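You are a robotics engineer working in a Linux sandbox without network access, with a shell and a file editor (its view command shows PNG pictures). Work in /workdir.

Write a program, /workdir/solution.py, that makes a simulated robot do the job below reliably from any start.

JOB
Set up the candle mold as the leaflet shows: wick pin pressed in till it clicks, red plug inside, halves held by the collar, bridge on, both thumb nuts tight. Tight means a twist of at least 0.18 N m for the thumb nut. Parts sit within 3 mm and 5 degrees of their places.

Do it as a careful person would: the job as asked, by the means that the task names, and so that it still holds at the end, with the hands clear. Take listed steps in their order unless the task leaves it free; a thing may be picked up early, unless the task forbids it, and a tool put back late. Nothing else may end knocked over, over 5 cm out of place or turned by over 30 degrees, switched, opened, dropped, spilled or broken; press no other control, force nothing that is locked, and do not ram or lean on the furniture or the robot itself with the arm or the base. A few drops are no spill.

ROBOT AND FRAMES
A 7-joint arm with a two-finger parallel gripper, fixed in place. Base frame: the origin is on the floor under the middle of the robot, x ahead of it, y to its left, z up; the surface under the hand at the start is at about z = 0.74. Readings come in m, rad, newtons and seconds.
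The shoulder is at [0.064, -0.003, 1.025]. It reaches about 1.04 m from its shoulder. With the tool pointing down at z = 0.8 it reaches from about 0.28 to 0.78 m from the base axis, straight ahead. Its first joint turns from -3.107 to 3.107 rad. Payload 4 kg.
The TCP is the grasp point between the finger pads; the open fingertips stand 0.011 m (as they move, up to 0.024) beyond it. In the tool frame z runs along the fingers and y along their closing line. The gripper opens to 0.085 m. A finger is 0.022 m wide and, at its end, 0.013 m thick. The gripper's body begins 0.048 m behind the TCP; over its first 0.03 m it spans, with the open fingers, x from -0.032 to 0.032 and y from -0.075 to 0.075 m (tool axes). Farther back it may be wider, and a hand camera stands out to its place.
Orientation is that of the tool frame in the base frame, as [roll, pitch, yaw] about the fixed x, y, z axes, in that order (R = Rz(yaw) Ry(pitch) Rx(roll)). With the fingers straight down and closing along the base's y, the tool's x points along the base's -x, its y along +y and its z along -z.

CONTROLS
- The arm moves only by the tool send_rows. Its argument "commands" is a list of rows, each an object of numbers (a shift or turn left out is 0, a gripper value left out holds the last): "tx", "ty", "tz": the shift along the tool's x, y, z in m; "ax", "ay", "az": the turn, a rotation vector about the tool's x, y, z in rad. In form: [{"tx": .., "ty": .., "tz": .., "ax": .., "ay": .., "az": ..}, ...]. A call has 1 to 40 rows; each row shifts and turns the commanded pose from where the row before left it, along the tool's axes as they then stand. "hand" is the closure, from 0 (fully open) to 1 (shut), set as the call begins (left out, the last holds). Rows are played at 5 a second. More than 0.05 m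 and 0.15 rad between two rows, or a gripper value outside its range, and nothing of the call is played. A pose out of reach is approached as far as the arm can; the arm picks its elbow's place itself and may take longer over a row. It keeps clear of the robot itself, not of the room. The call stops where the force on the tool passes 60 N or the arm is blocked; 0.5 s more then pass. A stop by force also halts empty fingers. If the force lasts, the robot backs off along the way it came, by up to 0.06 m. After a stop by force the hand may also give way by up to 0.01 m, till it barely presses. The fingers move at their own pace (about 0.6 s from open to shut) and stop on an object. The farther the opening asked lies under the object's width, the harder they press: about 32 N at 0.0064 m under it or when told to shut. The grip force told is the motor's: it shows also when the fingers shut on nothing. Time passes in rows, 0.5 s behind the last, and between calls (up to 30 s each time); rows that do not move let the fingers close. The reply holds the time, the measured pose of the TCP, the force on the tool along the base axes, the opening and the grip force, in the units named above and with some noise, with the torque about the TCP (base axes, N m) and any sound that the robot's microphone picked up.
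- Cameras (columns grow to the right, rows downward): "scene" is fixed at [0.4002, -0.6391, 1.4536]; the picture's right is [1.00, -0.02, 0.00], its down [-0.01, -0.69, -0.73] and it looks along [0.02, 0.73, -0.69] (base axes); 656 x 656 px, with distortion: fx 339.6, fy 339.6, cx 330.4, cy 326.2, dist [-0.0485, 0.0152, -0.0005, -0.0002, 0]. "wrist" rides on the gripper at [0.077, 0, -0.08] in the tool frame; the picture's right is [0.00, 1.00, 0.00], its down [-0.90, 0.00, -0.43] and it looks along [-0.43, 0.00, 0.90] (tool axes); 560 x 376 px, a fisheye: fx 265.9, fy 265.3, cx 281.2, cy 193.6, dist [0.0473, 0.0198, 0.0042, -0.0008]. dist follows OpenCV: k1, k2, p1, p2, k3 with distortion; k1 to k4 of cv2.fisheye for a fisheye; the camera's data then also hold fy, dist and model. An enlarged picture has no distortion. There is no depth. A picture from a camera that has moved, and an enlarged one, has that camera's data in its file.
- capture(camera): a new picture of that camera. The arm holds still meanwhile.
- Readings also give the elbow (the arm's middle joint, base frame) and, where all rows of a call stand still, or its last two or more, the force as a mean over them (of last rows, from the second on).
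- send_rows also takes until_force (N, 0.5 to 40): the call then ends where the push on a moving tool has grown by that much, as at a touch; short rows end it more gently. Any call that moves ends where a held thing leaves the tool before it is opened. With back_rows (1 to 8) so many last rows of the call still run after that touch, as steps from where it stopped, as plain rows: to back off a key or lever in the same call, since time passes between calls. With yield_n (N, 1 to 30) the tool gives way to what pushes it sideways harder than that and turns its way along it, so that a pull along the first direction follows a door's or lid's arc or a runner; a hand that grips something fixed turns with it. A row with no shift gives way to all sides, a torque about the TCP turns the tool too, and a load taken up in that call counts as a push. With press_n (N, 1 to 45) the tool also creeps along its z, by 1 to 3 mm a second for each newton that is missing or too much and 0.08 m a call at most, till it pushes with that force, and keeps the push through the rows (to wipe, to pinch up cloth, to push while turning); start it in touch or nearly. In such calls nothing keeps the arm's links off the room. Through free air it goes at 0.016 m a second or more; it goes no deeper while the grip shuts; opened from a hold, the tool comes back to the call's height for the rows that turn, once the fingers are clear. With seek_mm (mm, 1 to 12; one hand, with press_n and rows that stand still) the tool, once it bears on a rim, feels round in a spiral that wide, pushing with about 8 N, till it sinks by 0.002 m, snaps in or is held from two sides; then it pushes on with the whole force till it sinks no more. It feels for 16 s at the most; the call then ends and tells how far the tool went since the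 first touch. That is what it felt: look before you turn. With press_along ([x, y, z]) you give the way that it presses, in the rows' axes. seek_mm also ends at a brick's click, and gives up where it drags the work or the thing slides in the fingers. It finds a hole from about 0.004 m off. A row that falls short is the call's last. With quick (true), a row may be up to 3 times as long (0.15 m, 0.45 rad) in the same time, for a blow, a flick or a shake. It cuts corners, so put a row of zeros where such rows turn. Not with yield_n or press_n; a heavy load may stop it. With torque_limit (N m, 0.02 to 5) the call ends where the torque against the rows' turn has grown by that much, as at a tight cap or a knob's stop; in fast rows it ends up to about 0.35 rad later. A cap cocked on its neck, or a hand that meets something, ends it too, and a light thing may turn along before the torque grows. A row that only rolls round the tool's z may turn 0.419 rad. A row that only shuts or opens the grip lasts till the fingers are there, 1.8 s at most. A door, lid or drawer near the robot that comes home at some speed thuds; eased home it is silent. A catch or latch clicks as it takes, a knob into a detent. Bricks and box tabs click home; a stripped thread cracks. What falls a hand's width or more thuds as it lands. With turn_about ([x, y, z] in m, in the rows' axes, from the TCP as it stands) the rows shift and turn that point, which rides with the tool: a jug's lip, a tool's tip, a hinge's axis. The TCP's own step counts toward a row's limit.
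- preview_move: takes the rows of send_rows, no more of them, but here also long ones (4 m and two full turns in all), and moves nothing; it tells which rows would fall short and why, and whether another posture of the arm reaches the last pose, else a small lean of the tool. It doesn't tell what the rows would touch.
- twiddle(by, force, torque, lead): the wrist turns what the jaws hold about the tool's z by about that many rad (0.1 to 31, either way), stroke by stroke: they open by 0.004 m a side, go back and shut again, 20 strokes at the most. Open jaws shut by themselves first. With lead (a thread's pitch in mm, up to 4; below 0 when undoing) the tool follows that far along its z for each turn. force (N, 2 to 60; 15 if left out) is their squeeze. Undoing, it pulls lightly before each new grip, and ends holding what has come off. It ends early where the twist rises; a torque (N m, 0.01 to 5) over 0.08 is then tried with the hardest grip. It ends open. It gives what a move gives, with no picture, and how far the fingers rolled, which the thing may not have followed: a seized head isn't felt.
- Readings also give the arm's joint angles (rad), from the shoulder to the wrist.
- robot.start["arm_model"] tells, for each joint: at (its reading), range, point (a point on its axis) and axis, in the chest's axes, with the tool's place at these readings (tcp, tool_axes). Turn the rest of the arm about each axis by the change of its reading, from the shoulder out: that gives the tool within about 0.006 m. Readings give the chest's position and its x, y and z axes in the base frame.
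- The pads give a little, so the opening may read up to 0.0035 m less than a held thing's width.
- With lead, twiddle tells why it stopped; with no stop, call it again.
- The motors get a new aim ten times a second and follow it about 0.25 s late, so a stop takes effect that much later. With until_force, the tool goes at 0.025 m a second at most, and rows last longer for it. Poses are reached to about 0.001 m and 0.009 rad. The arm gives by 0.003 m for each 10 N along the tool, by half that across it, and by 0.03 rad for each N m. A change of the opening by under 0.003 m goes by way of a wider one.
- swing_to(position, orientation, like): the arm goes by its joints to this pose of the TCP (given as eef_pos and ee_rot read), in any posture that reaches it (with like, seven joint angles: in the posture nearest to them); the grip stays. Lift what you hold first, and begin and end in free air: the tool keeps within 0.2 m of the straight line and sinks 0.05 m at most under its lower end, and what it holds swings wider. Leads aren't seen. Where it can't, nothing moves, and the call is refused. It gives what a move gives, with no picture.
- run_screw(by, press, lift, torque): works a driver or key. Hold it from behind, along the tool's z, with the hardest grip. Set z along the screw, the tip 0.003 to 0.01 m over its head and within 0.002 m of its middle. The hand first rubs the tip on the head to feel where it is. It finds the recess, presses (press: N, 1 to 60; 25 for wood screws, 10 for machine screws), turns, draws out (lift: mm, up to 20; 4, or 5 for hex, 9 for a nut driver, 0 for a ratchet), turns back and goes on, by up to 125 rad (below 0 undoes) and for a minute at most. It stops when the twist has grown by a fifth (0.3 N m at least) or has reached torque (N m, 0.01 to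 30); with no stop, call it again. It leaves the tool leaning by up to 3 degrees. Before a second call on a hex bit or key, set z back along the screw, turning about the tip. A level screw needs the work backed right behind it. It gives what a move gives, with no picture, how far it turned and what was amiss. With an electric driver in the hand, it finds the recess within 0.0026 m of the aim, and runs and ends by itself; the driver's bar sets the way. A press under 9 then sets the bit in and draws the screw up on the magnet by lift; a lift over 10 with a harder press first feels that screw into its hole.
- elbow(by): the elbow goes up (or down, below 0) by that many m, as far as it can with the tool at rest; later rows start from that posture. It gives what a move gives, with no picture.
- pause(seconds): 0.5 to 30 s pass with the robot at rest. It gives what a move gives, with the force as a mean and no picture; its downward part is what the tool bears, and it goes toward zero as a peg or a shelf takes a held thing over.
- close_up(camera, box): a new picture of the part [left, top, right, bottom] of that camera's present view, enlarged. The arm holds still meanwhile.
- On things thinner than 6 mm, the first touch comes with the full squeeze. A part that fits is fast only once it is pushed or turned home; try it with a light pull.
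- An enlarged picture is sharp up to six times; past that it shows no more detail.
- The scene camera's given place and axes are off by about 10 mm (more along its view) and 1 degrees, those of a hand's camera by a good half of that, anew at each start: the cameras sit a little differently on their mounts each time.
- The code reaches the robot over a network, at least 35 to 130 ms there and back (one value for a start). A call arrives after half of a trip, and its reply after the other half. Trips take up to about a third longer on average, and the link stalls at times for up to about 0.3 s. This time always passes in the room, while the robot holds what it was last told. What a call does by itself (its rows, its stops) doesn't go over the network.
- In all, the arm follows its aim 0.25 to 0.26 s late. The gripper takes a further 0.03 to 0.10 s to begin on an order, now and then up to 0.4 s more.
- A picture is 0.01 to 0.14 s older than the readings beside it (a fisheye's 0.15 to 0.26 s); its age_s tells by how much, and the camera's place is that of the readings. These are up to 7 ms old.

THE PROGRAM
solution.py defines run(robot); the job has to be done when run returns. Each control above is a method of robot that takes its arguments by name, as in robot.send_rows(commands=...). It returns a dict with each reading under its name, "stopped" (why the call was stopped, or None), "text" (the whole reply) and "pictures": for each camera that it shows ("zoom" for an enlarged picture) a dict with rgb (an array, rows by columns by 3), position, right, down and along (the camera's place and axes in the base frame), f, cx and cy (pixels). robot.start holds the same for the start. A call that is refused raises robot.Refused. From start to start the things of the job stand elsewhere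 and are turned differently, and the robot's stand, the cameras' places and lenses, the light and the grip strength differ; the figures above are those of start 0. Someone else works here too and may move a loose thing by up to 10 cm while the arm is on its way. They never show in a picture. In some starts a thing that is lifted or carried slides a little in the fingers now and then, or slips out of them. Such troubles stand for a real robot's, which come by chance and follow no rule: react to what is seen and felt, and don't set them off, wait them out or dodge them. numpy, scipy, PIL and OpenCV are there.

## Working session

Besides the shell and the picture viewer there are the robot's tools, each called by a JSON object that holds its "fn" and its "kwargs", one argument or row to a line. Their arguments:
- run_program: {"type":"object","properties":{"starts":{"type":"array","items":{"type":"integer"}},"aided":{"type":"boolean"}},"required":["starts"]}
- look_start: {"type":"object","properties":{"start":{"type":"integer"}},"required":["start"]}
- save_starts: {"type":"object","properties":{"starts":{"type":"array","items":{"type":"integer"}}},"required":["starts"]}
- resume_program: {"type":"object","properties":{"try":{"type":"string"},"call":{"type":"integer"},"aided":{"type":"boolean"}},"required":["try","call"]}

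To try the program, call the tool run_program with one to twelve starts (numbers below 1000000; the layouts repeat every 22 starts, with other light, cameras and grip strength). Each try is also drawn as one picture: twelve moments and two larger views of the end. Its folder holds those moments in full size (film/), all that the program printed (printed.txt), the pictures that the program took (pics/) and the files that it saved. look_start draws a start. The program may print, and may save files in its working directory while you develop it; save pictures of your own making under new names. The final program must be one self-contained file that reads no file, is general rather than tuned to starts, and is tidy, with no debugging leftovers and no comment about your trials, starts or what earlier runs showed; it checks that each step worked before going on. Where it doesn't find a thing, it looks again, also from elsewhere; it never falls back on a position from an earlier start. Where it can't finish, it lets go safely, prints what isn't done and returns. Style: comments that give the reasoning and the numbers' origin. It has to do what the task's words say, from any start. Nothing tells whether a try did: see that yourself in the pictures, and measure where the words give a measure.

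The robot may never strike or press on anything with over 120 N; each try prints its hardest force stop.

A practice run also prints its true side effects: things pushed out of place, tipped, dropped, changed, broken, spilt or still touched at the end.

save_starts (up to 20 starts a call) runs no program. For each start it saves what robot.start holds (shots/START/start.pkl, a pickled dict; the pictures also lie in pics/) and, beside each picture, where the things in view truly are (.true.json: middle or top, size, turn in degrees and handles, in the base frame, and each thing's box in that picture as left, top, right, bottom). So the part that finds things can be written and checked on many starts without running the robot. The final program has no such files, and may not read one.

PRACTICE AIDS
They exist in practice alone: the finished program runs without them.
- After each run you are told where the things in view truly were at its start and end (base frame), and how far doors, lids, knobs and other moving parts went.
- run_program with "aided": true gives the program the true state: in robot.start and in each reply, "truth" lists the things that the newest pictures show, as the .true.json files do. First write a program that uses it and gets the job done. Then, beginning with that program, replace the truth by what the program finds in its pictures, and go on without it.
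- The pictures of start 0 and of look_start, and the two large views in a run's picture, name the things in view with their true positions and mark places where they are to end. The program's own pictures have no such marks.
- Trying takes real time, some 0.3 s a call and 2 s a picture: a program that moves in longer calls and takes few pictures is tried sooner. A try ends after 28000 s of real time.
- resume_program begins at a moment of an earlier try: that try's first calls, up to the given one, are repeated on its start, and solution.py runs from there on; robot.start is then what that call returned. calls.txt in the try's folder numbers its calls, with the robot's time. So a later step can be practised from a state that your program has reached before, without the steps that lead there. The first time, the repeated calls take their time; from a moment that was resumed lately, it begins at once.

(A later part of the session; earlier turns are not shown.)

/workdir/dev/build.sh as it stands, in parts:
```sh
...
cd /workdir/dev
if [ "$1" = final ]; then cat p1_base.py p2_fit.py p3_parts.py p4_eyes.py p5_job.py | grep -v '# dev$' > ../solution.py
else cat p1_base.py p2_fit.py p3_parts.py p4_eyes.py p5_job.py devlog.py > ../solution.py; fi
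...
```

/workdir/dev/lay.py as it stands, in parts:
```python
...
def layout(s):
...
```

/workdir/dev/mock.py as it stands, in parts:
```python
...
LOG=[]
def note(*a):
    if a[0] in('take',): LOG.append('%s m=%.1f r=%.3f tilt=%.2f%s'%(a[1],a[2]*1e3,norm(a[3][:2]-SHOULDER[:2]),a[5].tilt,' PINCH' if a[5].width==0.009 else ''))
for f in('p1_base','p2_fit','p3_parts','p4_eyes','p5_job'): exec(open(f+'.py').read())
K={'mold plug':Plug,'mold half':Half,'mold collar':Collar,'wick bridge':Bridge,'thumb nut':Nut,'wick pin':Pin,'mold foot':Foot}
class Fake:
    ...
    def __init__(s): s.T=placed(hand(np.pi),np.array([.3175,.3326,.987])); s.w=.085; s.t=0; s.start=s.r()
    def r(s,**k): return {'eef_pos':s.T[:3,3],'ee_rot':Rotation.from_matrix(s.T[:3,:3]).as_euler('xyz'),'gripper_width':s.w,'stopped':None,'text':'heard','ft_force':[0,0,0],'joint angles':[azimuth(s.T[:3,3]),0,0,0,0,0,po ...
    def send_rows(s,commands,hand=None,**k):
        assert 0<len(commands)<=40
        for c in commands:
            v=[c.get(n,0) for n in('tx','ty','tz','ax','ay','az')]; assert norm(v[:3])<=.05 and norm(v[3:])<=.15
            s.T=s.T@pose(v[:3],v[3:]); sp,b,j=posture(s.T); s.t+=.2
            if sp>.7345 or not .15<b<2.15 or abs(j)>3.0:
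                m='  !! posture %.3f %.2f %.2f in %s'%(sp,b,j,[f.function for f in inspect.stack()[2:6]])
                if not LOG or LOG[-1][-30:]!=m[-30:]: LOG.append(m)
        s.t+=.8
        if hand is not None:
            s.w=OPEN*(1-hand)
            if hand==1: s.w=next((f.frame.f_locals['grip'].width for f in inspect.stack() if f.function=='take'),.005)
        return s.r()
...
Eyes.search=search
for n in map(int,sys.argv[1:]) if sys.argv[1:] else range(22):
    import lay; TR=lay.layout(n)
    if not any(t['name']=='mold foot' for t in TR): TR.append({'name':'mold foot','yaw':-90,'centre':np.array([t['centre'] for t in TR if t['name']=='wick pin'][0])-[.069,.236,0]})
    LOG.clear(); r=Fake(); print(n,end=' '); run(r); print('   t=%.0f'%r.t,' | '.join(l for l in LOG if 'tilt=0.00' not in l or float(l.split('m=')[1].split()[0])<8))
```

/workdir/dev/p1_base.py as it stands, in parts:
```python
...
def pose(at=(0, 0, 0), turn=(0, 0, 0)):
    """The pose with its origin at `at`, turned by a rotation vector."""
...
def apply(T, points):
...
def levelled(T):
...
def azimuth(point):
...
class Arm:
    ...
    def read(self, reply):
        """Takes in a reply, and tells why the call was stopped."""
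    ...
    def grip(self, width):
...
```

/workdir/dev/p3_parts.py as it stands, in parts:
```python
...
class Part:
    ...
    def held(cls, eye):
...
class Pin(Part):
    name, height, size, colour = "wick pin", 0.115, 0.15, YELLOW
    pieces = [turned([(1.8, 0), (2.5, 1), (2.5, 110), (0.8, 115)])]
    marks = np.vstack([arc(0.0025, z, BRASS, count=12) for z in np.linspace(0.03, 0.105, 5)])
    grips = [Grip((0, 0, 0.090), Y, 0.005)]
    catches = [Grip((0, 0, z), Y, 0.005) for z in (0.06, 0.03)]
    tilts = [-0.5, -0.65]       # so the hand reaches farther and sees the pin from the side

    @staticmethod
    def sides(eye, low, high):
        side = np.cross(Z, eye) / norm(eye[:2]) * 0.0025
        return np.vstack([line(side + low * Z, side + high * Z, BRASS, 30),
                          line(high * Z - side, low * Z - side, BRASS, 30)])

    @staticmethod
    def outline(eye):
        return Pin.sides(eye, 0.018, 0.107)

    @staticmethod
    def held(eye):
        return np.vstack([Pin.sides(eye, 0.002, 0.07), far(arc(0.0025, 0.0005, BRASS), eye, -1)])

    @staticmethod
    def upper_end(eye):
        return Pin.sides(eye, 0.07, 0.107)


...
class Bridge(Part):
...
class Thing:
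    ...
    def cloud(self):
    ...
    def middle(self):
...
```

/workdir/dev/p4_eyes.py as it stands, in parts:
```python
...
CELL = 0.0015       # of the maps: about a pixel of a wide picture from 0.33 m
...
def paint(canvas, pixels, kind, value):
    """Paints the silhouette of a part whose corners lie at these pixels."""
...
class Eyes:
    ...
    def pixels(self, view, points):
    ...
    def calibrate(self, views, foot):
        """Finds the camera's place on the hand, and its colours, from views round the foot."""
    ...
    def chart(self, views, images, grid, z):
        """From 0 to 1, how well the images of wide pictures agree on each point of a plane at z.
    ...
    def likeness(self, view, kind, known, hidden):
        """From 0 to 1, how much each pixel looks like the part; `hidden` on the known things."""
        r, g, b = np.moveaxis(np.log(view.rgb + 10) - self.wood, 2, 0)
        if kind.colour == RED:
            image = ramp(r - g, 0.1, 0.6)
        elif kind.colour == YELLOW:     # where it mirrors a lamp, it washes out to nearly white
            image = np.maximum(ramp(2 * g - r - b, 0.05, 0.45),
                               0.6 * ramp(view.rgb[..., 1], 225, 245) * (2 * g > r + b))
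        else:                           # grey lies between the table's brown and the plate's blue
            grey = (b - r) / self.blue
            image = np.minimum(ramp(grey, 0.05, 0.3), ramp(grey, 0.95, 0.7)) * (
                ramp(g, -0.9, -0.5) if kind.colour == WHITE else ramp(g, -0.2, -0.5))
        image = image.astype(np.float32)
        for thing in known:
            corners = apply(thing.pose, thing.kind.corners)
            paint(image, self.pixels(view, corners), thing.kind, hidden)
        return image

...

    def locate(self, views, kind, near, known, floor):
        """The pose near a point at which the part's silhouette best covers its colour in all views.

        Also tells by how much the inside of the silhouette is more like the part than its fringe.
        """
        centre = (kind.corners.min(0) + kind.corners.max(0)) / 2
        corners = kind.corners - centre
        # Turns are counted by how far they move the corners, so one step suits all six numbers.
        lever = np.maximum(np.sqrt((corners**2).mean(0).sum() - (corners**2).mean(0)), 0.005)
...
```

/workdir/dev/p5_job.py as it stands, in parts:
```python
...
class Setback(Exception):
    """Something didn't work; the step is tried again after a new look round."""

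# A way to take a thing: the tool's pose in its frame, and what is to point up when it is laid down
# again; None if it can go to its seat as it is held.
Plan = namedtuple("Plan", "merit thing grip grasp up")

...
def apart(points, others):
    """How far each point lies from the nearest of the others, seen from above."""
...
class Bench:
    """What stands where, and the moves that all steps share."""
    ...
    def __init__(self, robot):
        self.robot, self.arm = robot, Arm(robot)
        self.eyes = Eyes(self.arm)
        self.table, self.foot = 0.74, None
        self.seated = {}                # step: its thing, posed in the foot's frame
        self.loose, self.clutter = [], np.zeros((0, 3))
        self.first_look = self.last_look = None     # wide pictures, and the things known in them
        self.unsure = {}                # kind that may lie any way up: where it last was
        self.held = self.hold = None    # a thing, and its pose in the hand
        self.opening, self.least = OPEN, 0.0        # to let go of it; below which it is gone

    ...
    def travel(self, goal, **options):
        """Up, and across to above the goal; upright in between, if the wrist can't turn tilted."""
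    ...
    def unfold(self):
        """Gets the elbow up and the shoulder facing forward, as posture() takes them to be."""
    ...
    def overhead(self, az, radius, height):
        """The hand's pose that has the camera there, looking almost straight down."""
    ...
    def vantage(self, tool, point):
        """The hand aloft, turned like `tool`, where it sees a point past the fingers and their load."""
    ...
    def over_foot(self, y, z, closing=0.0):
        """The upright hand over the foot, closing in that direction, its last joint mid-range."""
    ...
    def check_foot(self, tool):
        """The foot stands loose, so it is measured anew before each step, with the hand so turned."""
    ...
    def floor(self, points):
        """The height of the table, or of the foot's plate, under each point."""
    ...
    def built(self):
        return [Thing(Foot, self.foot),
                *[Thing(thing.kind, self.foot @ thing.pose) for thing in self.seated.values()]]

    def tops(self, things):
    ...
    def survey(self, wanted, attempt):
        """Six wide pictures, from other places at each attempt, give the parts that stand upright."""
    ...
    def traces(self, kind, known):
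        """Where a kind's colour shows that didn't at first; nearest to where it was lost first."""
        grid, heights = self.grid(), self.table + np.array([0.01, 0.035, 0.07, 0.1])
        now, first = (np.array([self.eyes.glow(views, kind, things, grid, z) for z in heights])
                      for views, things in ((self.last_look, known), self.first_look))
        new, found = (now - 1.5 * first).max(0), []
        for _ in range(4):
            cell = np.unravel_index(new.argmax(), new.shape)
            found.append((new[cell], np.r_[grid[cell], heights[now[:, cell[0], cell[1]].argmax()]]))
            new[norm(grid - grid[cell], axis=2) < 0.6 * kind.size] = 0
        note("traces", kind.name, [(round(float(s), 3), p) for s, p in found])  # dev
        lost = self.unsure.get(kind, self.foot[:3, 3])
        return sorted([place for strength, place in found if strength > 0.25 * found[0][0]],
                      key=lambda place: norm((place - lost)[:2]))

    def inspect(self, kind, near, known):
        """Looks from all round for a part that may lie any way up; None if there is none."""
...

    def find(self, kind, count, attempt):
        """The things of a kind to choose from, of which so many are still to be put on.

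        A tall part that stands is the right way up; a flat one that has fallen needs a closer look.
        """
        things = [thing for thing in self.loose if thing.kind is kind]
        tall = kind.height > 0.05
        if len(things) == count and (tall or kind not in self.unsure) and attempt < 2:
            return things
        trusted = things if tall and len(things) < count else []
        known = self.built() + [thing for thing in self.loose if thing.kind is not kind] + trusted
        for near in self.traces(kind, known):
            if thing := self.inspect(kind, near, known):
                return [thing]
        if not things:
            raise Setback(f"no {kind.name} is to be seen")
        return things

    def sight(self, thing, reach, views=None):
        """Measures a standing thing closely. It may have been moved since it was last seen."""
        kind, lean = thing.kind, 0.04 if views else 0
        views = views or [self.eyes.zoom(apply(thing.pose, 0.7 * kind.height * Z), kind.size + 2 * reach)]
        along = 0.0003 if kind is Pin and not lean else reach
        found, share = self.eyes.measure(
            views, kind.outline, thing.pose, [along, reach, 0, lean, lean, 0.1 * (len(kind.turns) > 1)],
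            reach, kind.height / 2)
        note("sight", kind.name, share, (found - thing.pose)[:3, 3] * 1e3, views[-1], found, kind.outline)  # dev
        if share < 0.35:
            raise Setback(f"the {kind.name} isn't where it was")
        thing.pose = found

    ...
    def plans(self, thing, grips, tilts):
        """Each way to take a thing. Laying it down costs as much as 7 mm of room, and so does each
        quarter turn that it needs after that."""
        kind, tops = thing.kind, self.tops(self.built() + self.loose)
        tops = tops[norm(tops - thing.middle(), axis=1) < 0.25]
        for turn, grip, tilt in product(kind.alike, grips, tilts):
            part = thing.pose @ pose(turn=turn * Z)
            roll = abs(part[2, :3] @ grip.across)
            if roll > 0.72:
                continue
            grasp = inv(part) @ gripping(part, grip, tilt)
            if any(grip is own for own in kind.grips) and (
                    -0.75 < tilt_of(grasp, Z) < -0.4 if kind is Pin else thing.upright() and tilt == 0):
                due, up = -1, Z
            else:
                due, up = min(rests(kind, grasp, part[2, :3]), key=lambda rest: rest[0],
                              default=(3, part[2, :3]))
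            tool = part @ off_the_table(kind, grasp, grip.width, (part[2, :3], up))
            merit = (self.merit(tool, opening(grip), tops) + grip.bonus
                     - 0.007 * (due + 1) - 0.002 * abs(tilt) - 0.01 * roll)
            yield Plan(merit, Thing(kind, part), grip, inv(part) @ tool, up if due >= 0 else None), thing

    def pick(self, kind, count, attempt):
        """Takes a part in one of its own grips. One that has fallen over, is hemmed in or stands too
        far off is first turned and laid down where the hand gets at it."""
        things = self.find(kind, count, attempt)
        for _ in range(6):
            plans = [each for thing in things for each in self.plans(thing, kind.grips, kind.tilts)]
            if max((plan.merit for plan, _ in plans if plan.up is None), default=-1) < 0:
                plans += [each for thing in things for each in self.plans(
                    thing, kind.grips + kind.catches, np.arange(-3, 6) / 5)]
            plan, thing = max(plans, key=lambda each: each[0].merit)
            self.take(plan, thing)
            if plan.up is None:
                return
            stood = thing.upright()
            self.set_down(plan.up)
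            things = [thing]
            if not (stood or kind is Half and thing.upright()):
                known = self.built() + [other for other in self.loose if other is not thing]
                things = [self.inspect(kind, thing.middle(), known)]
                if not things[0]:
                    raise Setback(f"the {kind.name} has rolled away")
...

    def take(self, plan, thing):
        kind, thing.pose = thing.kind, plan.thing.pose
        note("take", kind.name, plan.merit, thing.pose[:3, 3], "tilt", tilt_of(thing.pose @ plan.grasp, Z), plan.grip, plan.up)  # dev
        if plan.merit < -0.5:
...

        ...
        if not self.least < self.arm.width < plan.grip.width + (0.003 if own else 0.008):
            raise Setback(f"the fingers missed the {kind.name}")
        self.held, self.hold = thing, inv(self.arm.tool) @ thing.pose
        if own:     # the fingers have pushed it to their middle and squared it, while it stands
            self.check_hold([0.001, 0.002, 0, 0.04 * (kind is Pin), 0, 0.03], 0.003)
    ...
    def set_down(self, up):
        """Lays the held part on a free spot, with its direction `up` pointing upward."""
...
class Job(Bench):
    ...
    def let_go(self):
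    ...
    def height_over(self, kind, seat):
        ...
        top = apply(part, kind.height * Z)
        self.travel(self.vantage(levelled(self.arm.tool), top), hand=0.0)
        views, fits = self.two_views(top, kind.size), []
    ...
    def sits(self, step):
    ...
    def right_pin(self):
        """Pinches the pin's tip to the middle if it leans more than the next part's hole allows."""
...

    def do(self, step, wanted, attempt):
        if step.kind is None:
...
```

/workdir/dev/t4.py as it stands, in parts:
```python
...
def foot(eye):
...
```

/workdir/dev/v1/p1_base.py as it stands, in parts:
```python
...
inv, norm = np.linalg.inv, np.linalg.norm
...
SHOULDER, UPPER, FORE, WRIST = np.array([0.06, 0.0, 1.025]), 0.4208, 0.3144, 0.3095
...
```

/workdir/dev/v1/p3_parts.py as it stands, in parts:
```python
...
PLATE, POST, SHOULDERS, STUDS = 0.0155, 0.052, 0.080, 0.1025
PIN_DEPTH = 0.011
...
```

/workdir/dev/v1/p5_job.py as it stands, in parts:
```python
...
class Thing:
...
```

```bash
cd /workdir/dev && python3 - <<'E'
s=open('p5_job.py').read()
def rep(a,b,cnt=1):
    global s
    assert s.count(a)>=1,a
    s=s.replace(a,b)
rep('''# A way to take a thing: the tool's pose in its frame, and what is to point up when it is laid down
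# again; None if it can go to its seat as it is held.
Plan = namedtuple("Plan", "merit thing grip grasp up")''','''# A way to take a thing: its pose, turned to suit; the tool's pose in that frame; and what is to
# point up when it is laid down again, or None if it can go to its seat as it is held.
Plan = namedtuple("Plan", "merit thing pose grip grasp up")''')
rep('''        self.seated = {}                # step: its thing, posed in the foot's frame
''','''        self.done = {}                  # the steps that are done, by name
''')
rep('''        self.held = self.hold = None    # a thing, and its pose in the hand
''','''        self.misses = Counter()         # of each kind that wasn't as the wide pictures had it
        self.held = self.hold = self.plan = None    # a thing, its pose in the hand, how it was taken
''')
rep('''        return [Thing(Foot, self.foot),
                *[Thing(thing.kind, self.foot @ thing.pose) for thing in self.seated.values()]]
''','''        return [Thing(Foot, self.foot)] + [Thing(step.kind, self.foot @ step.seat)
                                           for step in self.done.values() if step.kind]
''')
rep('''        now, first = (np.array([self.eyes.glow(views, kind, things, grid, z) for z in heights])
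                      for views, things in ((self.last_look, known), self.first_look))
''','''        now, first = (self.eyes.glow(views, kind, things, grid, heights)
                      for views, things in ((self.last_look, known), self.first_look))
''')
rep("def find(self, kind, count, attempt):","def find(self, kind, count):")
rep("and attempt < 2:","and self.misses[kind] < 2:")
rep('''        if share < 0.35:
            raise Setback(f"the {kind.name} isn't where it was")''','''        if share < 0.35:
            self.misses[kind] += 1
            raise Setback(f"the {kind.name} isn't where it was")''')
rep('''            raise Setback(f"the fingers missed the {kind.name}")
        self.held, self.hold = thing, inv(self.arm.tool) @ thing.pose
''','''            self.misses[kind] += 1
            raise Setback(f"the fingers missed the {kind.name}")
        self.held, self.hold, self.plan = thing, inv(self.arm.tool) @ thing.pose, plan
''')
rep("yield Plan(merit, Thing(kind, part), grip, inv(part) @ tool, up if due >= 0 else None), thing","yield Plan(merit, thing, part, grip, inv(part) @ tool, up if due >= 0 else None)")
a=s.index("    def pick("); b=s.index("            if plan.up is None:\n                return")
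s=s[:a]+'''    def pick(self, kind, count):
        """Takes a part in one of its own grips. One that has fallen over, is hemmed in or stands too
        far off is first turned and laid down where the hand gets at it."""
        things = self.find(kind, count)
        for _ in range(6):
            plans = [plan for thing in things for plan in self.plans(thing, kind.grips, kind.tilts)]
            if not any(plan.up is None and plan.merit > 0 for plan in plans):
                plans += [plan for thing in things for plan in self.plans(
                    thing, kind.grips + kind.catches, np.arange(-3, 6) / 5)]
            plan = max(plans, key=lambda plan: plan.merit)
            thing = plan.thing
            self.take(plan)
'''+s[b:]
rep('''    def take(self, plan, thing):
        kind, thing.pose = thing.kind, plan.thing.pose
''','''    def take(self, plan):
        thing = plan.thing
        kind, thing.pose = thing.kind, plan.pose
''')
rep("self.travel(self.vantage(levelled(self.arm.tool), top), hand=0.0)","self.travel(self.vantage(self.over_foot(0, 0), top), hand=0.0)")
s=s[:s.index("    def do(self")]+'''    def wanted(self):
        return Counter(step.kind for step in STEPS if step.kind and step.name not in self.done)

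    def do(self, step):
        if step.kind in (Plug, Bridge):
            self.right_pin()
        if step.kind and not self.held:
            self.pick(step.kind, self.wanted()[step.kind])
        step.work(self, step.seat)
        if self.held:
            self.let_go()
            if step.kind is not Pin and not self.sits(step):
                self.unsure[step.kind] = self.foot[:3, 3]
                raise Setback(f"the {step.kind.name} isn't in its place")
        self.done[step.name] = step

    def free_hand(self):
        """Lays down what is held; else opens, as the fingers may have shut on a part in place."""
        if not self.held:
            self.let_go()
        elif self.plan.up is not None:
            self.set_down(self.plan.up)
        elif self.held.kind is Pin:         # it can't stand; turned a quarter forward, it lies
            self.set_down(np.cross(Z, self.plan.grasp[:3, 1]))
        else:
            self.set_down(Z)

    def take_stock(self, step, attempt):
        """Sees how things stand, at first and after a setback in this step."""
        if step.kind is Pin and self.arm.clicked:
            self.let_go()
            self.done[step.name] = step
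        elif step.kind is Pin and self.held and self.plan.up is None:
            return
        self.free_hand()
        if self.foot is None:
            self.unfold()
            self.calibrate()
        elif step.kind:
            # A part may have fallen into its place, or have knocked a half out of its own.
            self.check_foot(self.over_foot(0, 0))
            for other in STEPS[1:]:
                if other is step or other.kind is Half and step.kind in (Half, Collar):
                    self.done.pop(other.name, None)
                    if self.sits(other):
                        self.done[other.name] = other
        if step.kind:
            self.survey(self.wanted(), attempt)


# The seats are poses in the foot's frame: the halves' round sides face the posts, the collar rests
# on their flanges, the bridge on the posts' shoulders.
Step = namedtuple("Step", "name work kind seat")
ON_STUD = [pose((0, side * POST, SHOULDERS + Bridge.height)) for side in (1, -1)]
STEPS = [Step("press the pin in", Job.press_pin, Pin, pose(-PIN_DEPTH * Z)),
         Step("put the plug on", Job.slip_plug, Plug, pose()),
         Step("stand the first half", Job.stand_half, Half, pose(turn=np.pi / 2 * Z)),
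         Step("stand the second half", Job.stand_half, Half, pose(turn=-np.pi / 2 * Z)),
         Step("slide the collar on", Job.slide_collar, Collar, pose(0.048 * Z)),
         Step("lay the bridge on", Job.lay_bridge, Bridge, pose(SHOULDERS * Z, np.pi / 2 * Z)),
         Step("start the first nut", Job.start_nut, Nut, ON_STUD[0]),
         Step("tighten the first nut", Job.tighten, None, ON_STUD[0]),
         Step("start the second nut", Job.start_nut, Nut, ON_STUD[1]),
         Step("tighten the second nut", Job.tighten, None, ON_STUD[1]),
         Step("try the first nut again", Job.tighten, None, ON_STUD[0])]


def run(robot):
    job, setbacks, sure = Job(robot), Counter(), False
    while due := [step for step in STEPS if step.name not in job.done]:
        step = due[0]
        if setbacks[step.name] > 6:
            break
        try:
            if sure:
                note("step", step.name)  # dev
                job.do(step)
            else:
                job.take_stock(step, setbacks[step.name])
                sure = True
        except (Setback, robot.Refused) as setback:
            print(f"{step.name}: {setback}")
            note("setback", step.name, str(setback))  # dev
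            setbacks[step.name] += 1
            sure = False
    try:
        job.free_hand()
        job.travel(job.overhead(azimuth(job.arm.tool[:3, 3]), 0.48, 0.4), hand=0.0)
    except (Setback, robot.Refused) as setback:
        print(f"clear the hand: {setback}")
    print("Not done: " + "; ".join(step.name for step in due) if due else "The mold is set up.")
'''
open('p5_job.py','w').write(s)

s=open('p4_eyes.py').read()
a=s.index("        image = image.astype(np.float32)"); b=s.index("    def locate(")
s=s[:a]+'''        mask = np.zeros(image.shape, np.uint8)
        for thing in known:
            paint(mask, self.pixels(view, apply(thing.pose, thing.kind.corners)), thing.kind, 1)
        return np.where(cv2.dilate(mask, None, iterations=2), hidden, image).astype(np.float32)

    def glow(self, views, kind, known, grid, heights):
        """Charts of a part's colour off the known things, blurred so as to peak at its middle."""
        images = [self.likeness(view, kind, known, 0) for view in views]
        return np.array([cv2.GaussianBlur(self.chart(views, images, grid, z), (0, 0),
                                          kind.size / 6 / CELL) for z in heights])

'''+s[b:]
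open('p4_eyes.py','w').write(s)

s=open('mock.py').read()
s=s.replace("""LOG.append('%s m=%.1f r=%.3f tilt=%.2f%s'%(a[1],a[2]*1e3,norm(a[3][:2]-SHOULDER[:2]),a[5].tilt,' PINCH' if a[5].width==0.009 else ''))""","""LOG.append('%s m=%.1f r=%.3f tilt=%.2f w=%.0f%s'%(a[1],a[2]*1e3,norm(a[3][:2]-SHOULDER[:2]),a[5],a[6].width*1e3,'' if a[7] is None else ' up=%s'%a[7].round(1)))
    if a[0]=='setback': LOG.append('SETBACK m=0 '+a[2])""")
s=s.replace("'text':'heard'","'text':'heard: snap' if any(f.function=='press_pin' for f in inspect.stack(0)) else ''")
s=s.replace("f.frame.f_locals['grip'].width for f in inspect.stack() if","f.frame.f_locals['plan'].grip.width for f in inspect.stack(0) if")
s=s.replace("if 'tilt=0.00' not in l or","if 'tilt=0.00' not in l and 'tilt=-0.00' not in l or")
s=s.replace("inspect.stack()[2:6]","inspect.stack(0)[2:7]")
open('mock.py','w').write(s)
E
time python3 mock.py 2>&1 | cut -c1-420
```

```text
0 The mold is set up.
   t=435 wick pin m=5.8 r=0.808 tilt=-0.65 w=5 | mold half m=7.3 r=0.508 tilt=0.00 w=46
1 The mold is set up.
   t=461 wick pin m=5.7 r=0.855 tilt=-0.65 w=5 | mold half m=2.8 r=0.820 tilt=0.40 w=46 up=[0. 0. 1.] | bridge m=7.5 r=0.673 tilt=0.00 w=20
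2 The mold is set up.
   t=467 wick pin m=5.8 r=0.793 tilt=-0.65 w=5 | mold half m=0.2 r=0.748 tilt=-0.20 w=46 up=[0. 0. 1.] | mold half m=6.8 r=0.653 tilt=0.00 w=46 | bridge m=7.3 r=0.686 tilt=0.00 w=20
3 The mold is set up.
   t=440 wick pin m=5.7 r=0.835 tilt=-0.65 w=5 | mold half m=7.3 r=0.508 tilt=0.00 w=46 | bridge m=7.8 r=0.711 tilt=0.00 w=20
4 The mold is set up.
   t=458 wick pin m=5.7 r=0.829 tilt=-0.65 w=5 | mold half m=-0.5 r=0.870 tilt=0.60 w=46 up=[0. 0. 1.] | bridge m=7.4 r=0.714 tilt=0.00 w=20
5 The mold is set up.
   t=430 wick pin m=5.8 r=0.807 tilt=-0.65 w=5 | red plug m=7.7 r=0.596 tilt=0.00 w=37 | bridge m=7.6 r=0.678 tilt=0.00 w=20
6 The mold is set up.
   t=443 wick pin m=6.1 r=0.697 tilt=-0.65 w=5 | bridge m=7.8 r=0.680 tilt=0.00 w=20 | thumb nut m=7.8 r=0.585 tilt=0.00 w=28
7 The mold is set up.
   t=443 wick pin m=5.9 r=0.766 tilt=-0.65 w=5 | mold half m=7.4 r=0.662 tilt=0.00 w=46 | bridge m=7.5 r=0.603 tilt=0.00 w=20
8 The mold is set up.
   t=441 wick pin m=5.9 r=0.762 tilt=-0.65 w=5 | bridge m=7.2 r=0.619 tilt=0.00 w=20
9 The mold is set up.
   t=443 wick pin m=5.7 r=0.835 tilt=-0.65 w=5 | red plug m=7.6 r=0.612 tilt=0.00 w=37 | bridge m=7.6 r=0.666 tilt=0.00 w=20
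10 The mold is set up.
   t=437 wick pin m=6.0 r=0.740 tilt=-0.65 w=5 | bridge m=7.4 r=0.674 tilt=0.00 w=20 | thumb nut m=7.7 r=0.531 tilt=0.00 w=28
11 The mold is set up.
   t=441 wick pin m=5.9 r=0.766 tilt=-0.65 w=5 | bridge m=7.7 r=0.687 tilt=0.00 w=20 | thumb nut m=7.8 r=0.583 tilt=0.00 w=28
12 The mold is set up.
   t=441 wick pin m=6.1 r=0.697 tilt=-0.65 w=5 | red plug m=7.9 r=0.519 tilt=0.00 w=37 | bridge m=7.9 r=0.708 tilt=0.00 w=20
13 The mold is set up.
   t=444 wick pin m=6.0 r=0.740 tilt=-0.65 w=5 | bridge m=7.4 r=0.649 tilt=0.00 w=20
14 The mold is set up.
   t=439 wick pin m=5.9 r=0.766 tilt=-0.65 w=5 | red plug m=7.8 r=0.583 tilt=0.00 w=37 | bridge m=7.6 r=0.694 tilt=0.00 w=20 | thumb nut m=7.8 r=0.568 tilt=0.00 w=28
15 The mold is set up.
   t=446 wick pin m=5.9 r=0.784 tilt=-0.65 w=5 | bridge m=7.3 r=0.683 tilt=0.00 w=20
16 The mold is set up.
   t=433 wick pin m=6.0 r=0.717 tilt=-0.65 w=5 | bridge m=5.6 r=0.638 tilt=0.00 w=20
17 The mold is set up.
   t=428 wick pin m=6.0 r=0.717 tilt=-0.65 w=5 | bridge m=7.8 r=0.656 tilt=0.00 w=20
18 The mold is set up.
   t=448 wick pin m=6.1 r=0.697 tilt=-0.65 w=5 | bridge m=7.6 r=0.657 tilt=0.00 w=20
19 The mold is set up.
   t=432 wick pin m=6.0 r=0.717 tilt=-0.65 w=5 | red plug m=7.7 r=0.589 tilt=0.00 w=37 | bridge m=7.2 r=0.624 tilt=0.00 w=20
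20 The mold is set up.
   t=428 wick pin m=5.7 r=0.855 tilt=-0.65 w=5 | mold half m=7.3 r=0.509 tilt=0.00 w=46 | mold half m=7.3 r=0.563 tilt=0.00 w=46
21 The mold is set up.
   t=470 wick pin m=6.0 r=0.740 tilt=-0.65 w=5 | mold half m=1.8 r=0.716 tilt=-0.20 w=46 up=[0. 0. 1.] | collar m=7.8 r=0.563 tilt=0.00 w=58 | bridge m=7.8 r=0.707 tilt=0.00 w=20
real	0m46.009s
user	0m45.422s
sys	0m0.352s
```

```bash
cd /workdir/dev && sed -i 's/grips = \[Grip((0, 0, 0.090), Y, 0.005)\]/grips = [Grip((0, 0, 0.0915), Y, 0.005)]/' p3_parts.py && cat > mock2.py <<'E'
import time
src=open('mock.py').read(); exec(src[:src.index('for n in map(int')])
import lay
rng=np.random.default_rng(int(sys.argv[1]))
def insp(s,kind,near,known):
    t=min([t for t in s.loose if t.kind is kind],key=lambda t:norm(t.middle()-near))
    if kind is Bridge and abs(t.pose[2,2])<.7: t.pose=pose((*t.pose[:2,3],s.table),np.arctan2(t.pose[1,0],t.pose[0,0])*Z)
    if kind.flips and t.pose[2,2]<0: t.pose=t.pose@pose(kind.height*Z,np.pi*X)
    return t
Bench.inspect=insp
CASES=[(Pin,X),(Pin,X),(Pin,X),(Half,X),(Half,-X),(Half,(-.93,-.37,0)),(Nut,X),(Nut,-Z),(Nut,(.68,0,.73)),(Plug,X),(Collar,X),(Bridge,Y)]
for rep in range(int(sys.argv[2])):
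  for kind,up in CASES:
    n=rng.integers(22); TR=lay.layout(n)
    if not any(t['name']=='mold foot' for t in TR): continue
    r=Fake(); job=Job(r); job.take_stock(STEPS[0],0)
    for st in STEPS:
        if st.kind is kind: break
        if st.kind: job.done[st.name]=st; job.loose.remove(next(t for t in job.loose if t.kind is st.kind))
    th=next(t for t in job.loose if t.kind is kind)
    R=np.eye(4); R[:3,:3]=Rotation.align_vectors([Z],[up])[0].as_matrix(); 
    others=job.tops(job.built()+[t for t in job.loose if t is not th])
    while True:
        th.pose=pose((rng.uniform(.42,.82),job.foot[1,3]+rng.uniform(-.3,.3),0),rng.uniform(0,6.3)*Z)@R
        th.pose=pose((job.table-th.cloud()[:,2].min())*Z)@th.pose
        if apart(th.cloud(),others).min()>0.003 and (job.floor(th.cloud())==job.table).all(): break
    job.find=lambda k,c:[th]; LOG.clear(); t0=time.time(); d=apart(th.cloud(),others).min()
    try: job.pick(kind,1); job.tip=0*Z; st.work(job,st.seat); res='ok'
    except Setback as e: res='FAIL '+str(e)
    print(kind.name,np.round(up,1),'gap %.0f'%(d*1e3),res,'%.0fs'%(time.time()-t0),' | '.join(l.replace(kind.name,'') for l in LOG),flush=True)
E
export OMP_NUM_THREADS=1; python3 mock2.py 1 2 > /tmp/a1 2>&1 & python3 mock2.py 2 2 > /tmp/a2 2>&1; wait; sort /tmp/a1 /tmp/a2 | sed 's/  */ /g' | cut -c1-330
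```

```text
bridge [0. 1. 0.] gap 14 ok 2s m=-6.4 r=0.598 tilt=0.00 w=12 up=[0. 1. 0.] | m=7.9 r=0.446 tilt=0.00 w=20
bridge [0. 1. 0.] gap 3 ok 1s m=-6.8 r=0.735 tilt=0.20 w=12 up=[ 0. -1. 0.] | m=8.0 r=0.663 tilt=0.00 w=20
bridge [0. 1. 0.] gap 73 ok 1s m=-6.4 r=0.646 tilt=0.00 w=12 up=[0. 1. 0.] | m=8.0 r=0.662 tilt=0.00 w=20
collar [1. 0. 0.] gap 126 ok 4s m=-0.8 r=0.415 tilt=-0.60 w=58 up=[-0. -0. -1.] | m=8.0 r=0.412 tilt=0.00 w=58
collar [1. 0. 0.] gap 157 ok 4s m=-0.7 r=0.390 tilt=-0.60 w=58 up=[-0. -0. -1.] | m=8.0 r=0.405 tilt=0.00 w=58
collar [1. 0. 0.] gap 23 ok 5s m=-3.3 r=0.429 tilt=-0.60 w=58 up=[0. 0. 1.] | m=8.0 r=0.443 tilt=0.00 w=58
collar [1. 0. 0.] gap 32 ok 3s m=-2.4 r=0.695 tilt=-0.60 w=58 up=[-0. -0. -1.] | m=8.0 r=0.635 tilt=-0.00 w=58
mold half [-0.9 -0.4 0. ] gap 14 ok 2s m=-38.6 r=0.458 tilt=-0.60 w=46 up=[-1. -0.3 0. ] | m=-4.0 r=0.579 tilt=-0.60 w=46 up=[0. 0. 1.] | m=9.2 r=0.543 tilt=0.00 w=46
mold half [-0.9 -0.4 0. ] gap 42 ok 2s m=-13.9 r=0.650 tilt=0.20 w=46 up=[-1. -0.3 0. ] | m=-3.6 r=0.673 tilt=-0.60 w=46 up=[0. 0. 1.] | m=8.8 r=0.651 tilt=0.00 w=46
mold half [-0.9 -0.4 0. ] gap 49 ok 1s m=-9.3 r=0.772 tilt=-0.00 w=46 up=[-1. -0.3 0. ] | m=-4.1 r=0.588 tilt=-0.60 w=46 up=[0. 0. 1.] | m=9.3 r=0.565 tilt=0.00 w=46
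mold half [-1. -0. -0.] gap 71 ok 1s m=-0.5 r=0.404 tilt=-0.60 w=61 up=[0. 0. 1.] | m=9.1 r=0.392 tilt=0.00 w=46
mold half [1. 0. 0.] gap 32 ok 2s m=-44.0 r=0.766 tilt=-0.00 w=46 up=[ 1. -0.3 -0. ] | m=-4.3 r=0.639 tilt=-0.60 w=46 up=[0. 0. 1.] | m=10.9 r=0.664 tilt=0.00 w=46
mold half [1. 0. 0.] gap 4 ok 1s m=1.2 r=0.532 tilt=-0.60 w=46 up=[0. 0. 1.] | m=10.7 r=0.509 tilt=0.00 w=46
red plug [1. 0. 0.] gap 90 ok 3s m=-6.6 r=0.729 tilt=0.20 w=37 up=[ 1. -0. -0.] | m=-0.6 r=0.663 tilt=-0.60 w=37 up=[0. 0. 1.] | m=8.0 r=0.659 tilt=0.00 w=37
thumb nut [-0. -0. -1.] gap 109 ok 3s m=-8.0 r=0.782 tilt=-0.60 w=28 up=[ 1. -0. -0.] | m=-0.7 r=0.612 tilt=-0.60 w=28 up=[0. 0. 1.] | m=8.0 r=0.634 tilt=0.00 w=28
thumb nut [-0. -0. -1.] gap 190 ok 1s m=-7.2 r=0.521 tilt=-0.60 w=28 up=[ 1. 0. -0.] | m=-1.0 r=0.543 tilt=-0.60 w=28 up=[0. 0. 1.] | m=8.0 r=0.562 tilt=0.00 w=28
thumb nut [0.7 0. 0.7] gap 36 ok 2s m=0.8 r=0.637 tilt=-0.00 w=28 up=[0. 0. 1.] | m=8.0 r=0.550 tilt=0.00 w=28
thumb nut [0.7 0. 0.7] gap 52 ok 1s m=0.5 r=0.632 tilt=-0.00 w=28 up=[0. 0. 1.] | m=8.0 r=0.646 tilt=0.00 w=28
thumb nut [0.7 0. 0.7] gap 66 ok 2s m=0.5 r=0.659 tilt=-0.00 w=28 up=[0. 0. 1.] | m=8.0 r=0.662 tilt=0.00 w=28
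wick pin [1. 0. 0.] gap 117 ok 1s m=4.7 r=0.458 tilt=1.00 w=5
wick pin [1. 0. 0.] gap 14 ok 3s m=-6.7 r=0.684 tilt=0.20 w=5 up=[ 1. -0. -0.] | m=4.0 r=0.612 tilt=1.00 w=5
wick pin [1. 0. 0.] gap 15 ok 4s m=-12.9 r=0.590 tilt=-0.20 w=5 up=[-1. -0. 0.] | m=0.8 r=0.599 tilt=1.00 w=5
wick pin [1. 0. 0.] gap 20 ok 4s m=-6.0 r=0.615 tilt=0.00 w=5 up=[ 1. -0. -0.] | m=4.0 r=0.541 tilt=1.00 w=5
wick pin [1. 0. 0.] gap 26 ok 4s m=-6.6 r=0.490 tilt=0.00 w=5 up=[-1. -0. 0.] | m=5.6 r=0.368 tilt=1.00 w=5
wick pin [1. 0. 0.] gap 31 ok 3s m=-6.3 r=0.560 tilt=-0.00 w=5 up=[-1. -0. 0.] | m=1.3 r=0.525 tilt=1.00 w=5
wick pin [1. 0. 0.] gap 38 ok 3s m=-8.1 r=0.749 tilt=0.60 w=5 up=[-1. -0. 0.] | m=5.8 r=0.624 tilt=1.00 w=5
wick pin [1. 0. 0.] gap 47 ok 4s m=-6.5 r=0.483 tilt=0.00 w=5 up=[-1. -0. 0.] | m=5.0 r=0.515 tilt=1.00 w=5
wick pin [1. 0. 0.] gap 58 ok 4s m=-6.0 r=0.549 tilt=0.00 w=5 up=[-1. -0. 0.] | m=5.4 r=0.411 tilt=1.00 w=5
wick pin [1. 0. 0.] gap 6 ok 4s m=-6.1 r=0.560 tilt=-0.00 w=5 up=[-1. -0. 0.] | m=5.6 r=0.541 tilt=1.00 w=5
```

```bash
cd /workdir/dev && ls -la && cat build.sh && wc -l p*.py devlog.py && cat p1_base.py
```

```text
total 336
drwxr-xr-x 3 agent agent  4096 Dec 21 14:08 .
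drwxr-xr-x 7 agent agent  4096 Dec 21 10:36 ..
-rw-r--r-- 1 agent agent  1782 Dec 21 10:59 an1.py
-rw-r--r-- 1 agent agent   631 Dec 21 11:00 an2.py
-rw-r--r-- 1 agent agent  1719 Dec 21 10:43 ba1.py
-rw-r--r-- 1 agent agent  1819 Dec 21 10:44 ba2.py
-rwxr-xr-x 1 agent agent   315 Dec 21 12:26 build.sh
-rw-r--r-- 1 agent agent  1394 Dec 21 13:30 c1.py
-rw-r--r-- 1 agent agent  8573 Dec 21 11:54 calib.pkl
-rw-r--r-- 1 agent agent   971 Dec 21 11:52 data.py
-rw-r--r-- 1 agent agent  2680 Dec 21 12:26 devlog.py
-rw-r--r-- 1 agent agent  1394 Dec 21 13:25 drops.py
-rw-r--r-- 1 agent agent  1321 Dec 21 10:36 e1.py
-rw-r--r-- 1 agent agent  1392 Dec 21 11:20 e10.py
-rw-r--r-- 1 agent agent   845 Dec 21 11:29 e11.py
-rw-r--r-- 1 agent agent   875 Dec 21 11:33 e12.py
-rw-r--r-- 1 agent agent  1013 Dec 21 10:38 e2.py
-rw-r--r-- 1 agent agent  1038 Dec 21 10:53 e3.py
-rw-r--r-- 1 agent agent   528 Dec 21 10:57 e4.py
-rw-r--r-- 1 agent agent  1678 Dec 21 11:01 e5.py
-rw-r--r-- 1 agent agent   797 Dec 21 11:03 e6.py
-rw-r--r-- 1 agent agent  2083 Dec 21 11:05 e7.py
-rw-r--r-- 1 agent agent  1342 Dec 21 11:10 e8.py
-rw-r--r-- 1 agent agent  1194 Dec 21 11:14 e9.py
-rw-r--r-- 1 agent agent  4390 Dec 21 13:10 exp_drop.py
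-rw-r--r-- 1 agent agent  7455 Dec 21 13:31 f1.py
-rw-r--r-- 1 agent agent  6593 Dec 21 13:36 f2.py
-rw-r--r-- 1 agent agent  2445 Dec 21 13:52 f3.py
-rw-r--r-- 1 agent agent   740 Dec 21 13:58 f4.py
-rwxr-xr-x 1 agent agent   217 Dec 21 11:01 last.sh
-rw-r--r-- 1 agent agent  1436 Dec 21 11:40 lay.py
-rw-r--r-- 1 agent agent  3633 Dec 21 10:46 meas.py
-rw-r--r-- 1 agent agent  2879 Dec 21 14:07 mock.py
-rw-r--r-- 1 agent agent  1836 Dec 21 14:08 mock2.py
-rw-r--r-- 1 agent agent   752 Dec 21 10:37 mont.py
-rw-r--r-- 1 agent agent  6803 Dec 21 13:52 p1_base.py
-rw-r--r-- 1 agent agent  4877 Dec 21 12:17 p2_fit.py
-rw-r--r-- 1 agent agent 11429 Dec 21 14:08 p3_parts.py
-rw-r--r-- 1 agent agent 14094 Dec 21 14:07 p4_eyes.py
-rw-r--r-- 1 agent agent 35994 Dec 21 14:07 p5_job.py
-rw-r--r-- 1 agent agent 23563 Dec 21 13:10 p5_job_v1.py
-rw-r--r-- 1 agent agent   678 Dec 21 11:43 t1.py
-rw-r--r-- 1 agent agent   213 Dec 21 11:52 t2.py
-rw-r--r-- 1 agent agent   176 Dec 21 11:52 t3.py
-rw-r--r-- 1 agent agent  1285 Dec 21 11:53 t4.py
-rw-r--r-- 1 agent agent  3529 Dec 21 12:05 t5.py
-rw-r--r-- 1 agent agent  2410 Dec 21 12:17 t6.py
-rw-r--r-- 1 agent agent  1327 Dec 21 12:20 t7.py
drwxr-xr-x 2 agent agent  4096 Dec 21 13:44 v1
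-rw-r--r-- 1 agent agent   390 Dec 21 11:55 v1.py
-rw-r--r-- 1 agent agent   228 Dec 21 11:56 v2.py
-rw-r--r-- 1 agent agent   739 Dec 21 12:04 v3.py
-rw-r--r-- 1 agent agent   374 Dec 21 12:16 v4.py
-rw-r--r-- 1 agent agent  3432 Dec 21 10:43 vis0.py
-rw-r--r-- 1 agent agent  3280 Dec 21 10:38 x0.py
-rw-r--r-- 1 agent agent   688 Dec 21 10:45 x005_cam.pkl
-rw-r--r-- 1 agent agent   688 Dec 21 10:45 x005_eef.pkl
-rw-r--r-- 1 agent agent  4512 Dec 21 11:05 x1.py
#!/bin/bash
cd /workdir/dev
if [ "$1" = final ]; then cat p1_base.py p2_fit.py p3_parts.py p4_eyes.py p5_job.py | grep -v '# dev$' > ../solution.py
else cat p1_base.py p2_fit.py p3_parts.py p4_eyes.py p5_job.py devlog.py > ../solution.py; fi
python3 -c "exec(open('../solution.py').read())" && wc -l ../solution.py
  174 p1_base.py
  100 p2_fit.py
  270 p3_parts.py
  249 p4_eyes.py
  710 p5_job.py
  499 p5_job_v1.py
   46 devlog.py
 2048 total
"""Sets up the candle mold: pin, plug, two halves, collar, bridge, two thumb nuts."""
from collections import Counter, namedtuple
from itertools import product

import cv2
import numpy as np
from scipy.optimize import least_squares, minimize
from scipy.spatial import ConvexHull, cKDTree
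from scipy.spatial.transform import Rotation

X, Y, Z = np.eye(3)
inv, norm = np.linalg.inv, np.linalg.norm


# ---------------------------------------------------------------- poses (4 x 4)

def pose(at=(0, 0, 0), turn=(0, 0, 0)):
    """The pose with its origin at `at`, turned by a rotation vector."""
    T = np.eye(4)
    T[:3, :3], T[:3, 3] = Rotation.from_rotvec(turn).as_matrix(), at
    return T


def placed(T, at):
    """The pose turned like T with its origin at `at`."""
    return pose(at - T[:3, 3]) @ T


def apply(T, points):
    return points @ T[:3, :3].T + T[:3, 3]


def rotvec(T):
    return Rotation.from_matrix(T[:3, :3]).as_rotvec()


def hand(yaw, tilt=0.0):
    """Fingers down with the camera towards `yaw`; a tilt leans their tips that way too."""
    return pose(turn=yaw * Z) @ pose(turn=np.pi * X) @ pose(turn=tilt * Y)


def heading(T):
    """The yaw of a hand pose, read off its closing line, which a tilt leaves alone."""
    return np.arctan2(T[0, 1], -T[1, 1])


def levelled(T):
    return placed(hand(heading(T)), T[:3, 3])


def wrap(angle):
    return (angle + np.pi) % (2 * np.pi) - np.pi


# ---------------------------------------------------------------- the arm

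# From the arm model: first axis at shoulder height; upper arm, forearm, wrist to TCP.
SHOULDER, UPPER, FORE, WRIST = np.array([0.06, 0.0, 1.025]), 0.4208, 0.3144, 0.3095
REACH = 0.728           # the stretched arm's 0.735 m, less a slightly bent elbow
OPEN = 0.085


def azimuth(point):
    return np.arctan2(point[1], point[0] - SHOULDER[0])


def posture(T):
    """Shoulder-to-wrist span, bend of the wrist and last joint for a pose, elbow up."""
    wrist = T[:3, 3] - WRIST * T[:3, 2]
    span, az = norm(wrist - SHOULDER), azimuth(wrist)
    elbow = np.arccos(np.clip((span**2 - UPPER**2 - FORE**2) / (2 * UPPER * FORE), -1, 1))
    rise = np.arcsin((wrist - SHOULDER)[2] / span) - np.arctan2(
        UPPER * np.sin(elbow), FORE + UPPER * np.cos(elbow))
    forearm = np.array([np.cos(rise) * np.cos(az), np.cos(rise) * np.sin(az), np.sin(rise)])
    hinge = np.cross(forearm, T[:3, 2])
    bend = np.arccos(forearm @ T[:3, 2]) * np.sign(hinge @ [-np.sin(az), np.cos(az), 0])
    return span, bend, np.arctan2(hinge @ T[:3, 0], -hinge @ T[:3, 1])


def reachable(T):
    """Within reach, the wrist bent clear of its flip, the joints short of their stops."""
    span, bend, roll = posture(T)
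    return 0.27 < span < REACH and 0.3 < bend < 2.0 and abs(roll) < 2.85


def drawn_in(T):
    """T, moved towards the robot as far as it lies out of reach."""
    arm = T[:3, 3] - WRIST * T[:3, 2] - SHOULDER
    over = norm(arm[:2]) - np.sqrt((REACH - 0.002)**2 - arm[2]**2)
    return pose(-max(over, 0) * arm * [1, 1, 0] / norm(arm[:2])) @ T


def fingertip(width):
    """How far the tips stand beyond the TCP: they swing on links 57.5 mm long."""
    return -0.033 + np.sqrt(0.0575**2 - (width / 2 - 0.0057)**2)


class Arm:
    def __init__(self, robot):
        self.robot, self.clicked = robot, False
        self.read(robot.start if "eef_pos" in robot.start else robot.pause(seconds=0.5))

    def read(self, reply):
        """Takes in a reply, and tells why the call was stopped."""
        self.reply, self.width = reply, reply["gripper_width"]
        self.tool = pose(reply["eef_pos"], Rotation.from_euler("xyz", reply["ee_rot"]).as_rotvec())
        sound = reply["text"].partition("heard:")[2].partition("\n")[0]
        self.clicked |= "snap" in sound or "click" in sound
        return reply["stopped"] or ""

    def go(self, *way, step=0.04, still=0, **options):
        """Straight lines through the poses; `still` rows of rest follow. Tells why it stopped."""
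        rows, now = [], self.tool
        for goal in way:
            shift, turn = goal[:3, 3] - now[:3, 3], rotvec(inv(now) @ goal)
            count = int(max(norm(shift) / step, norm(turn) / 0.14)) + 1
            for _ in range(count):
                row = [*(shift / count @ now[:3, :3]), *(turn / count)]
                rows.append(dict(zip(("tx", "ty", "tz", "ax", "ay", "az"), map(float, row))))
                now = now @ pose(row[:3], row[3:])
        rows += [{"tx": 0.0}] * still
        for first in range(0, len(rows), 40):
            if stop := self.read(self.robot.send_rows(commands=rows[first:first + 40], **options)):
                return stop
        return ""

    def sweep(self, goal):
        """Poses from here to a goal that turn the way which keeps the last joint off its stop."""
        start = self.tool
        wanted = (posture(goal)[2] - self.reply["joint angles"][6]
                  + azimuth(goal[:3, 3]) - azimuth(start[:3, 3]))
        swing = wanted + wrap(heading(goal) - heading(start) - wanted)
        rest = rotvec(inv(start) @ pose(turn=-swing * Z) @ goal)
        shift = goal[:3, 3] - start[:3, 3]
        count = int(max(norm(shift) / 0.04, (abs(swing) + norm(rest)) / 0.135)) + 1
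        return [placed(pose(turn=t * swing * Z) @ start @ pose(turn=t * rest),
                       start[:3, 3] + t * shift) for t in np.arange(1, count + 1) / count]

    def grip(self, width):
        self.go(still=3, hand=closure(width))


def closure(width):
    return float(np.clip(1 - width / OPEN, 0, 1))


# ---------------------------------------------------------------- the hand's camera

MOUNT = pose([0.077, 0, -0.0794]) @ pose(turn=np.pi / 2 * Z) @ pose(turn=-0.445 * X)


def looking_at(point, distance, yaw, tilt):
    """The hand pose that shows a point 0.15 rad above the picture's middle, off the fingers."""
    T = hand(yaw, tilt)
    return placed(T, point - apply(T @ MOUNT, distance * np.array([0, -0.149, 0.989])))


class View:
    """One picture of the hand's camera, with the tool's pose at that moment."""

    def __init__(self, picture, tool):
        self.rgb = cv2.GaussianBlur(picture["rgb"].astype(np.float32), (0, 0), 0.8)
        self.tool, self.fisheye = tool, picture.get("dist")
        self.focal = np.array([picture["f"], picture.get("fy", picture["f"])])
        self.middle = np.array([picture["cx"], picture["cy"]])

    def project(self, points):
        """Pixels of points given in the camera's frame."""
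        flat = points[..., :2] / np.maximum(points[..., 2:], 1e-3)
        if self.fisheye is not None:
            r = norm(flat, axis=-1, keepdims=True) + 1e-9
            angle = np.arctan(r)
            flat = flat / r * angle * np.polyval([*self.fisheye[::-1], 1], angle**2)
        return self.middle + self.focal * flat
```

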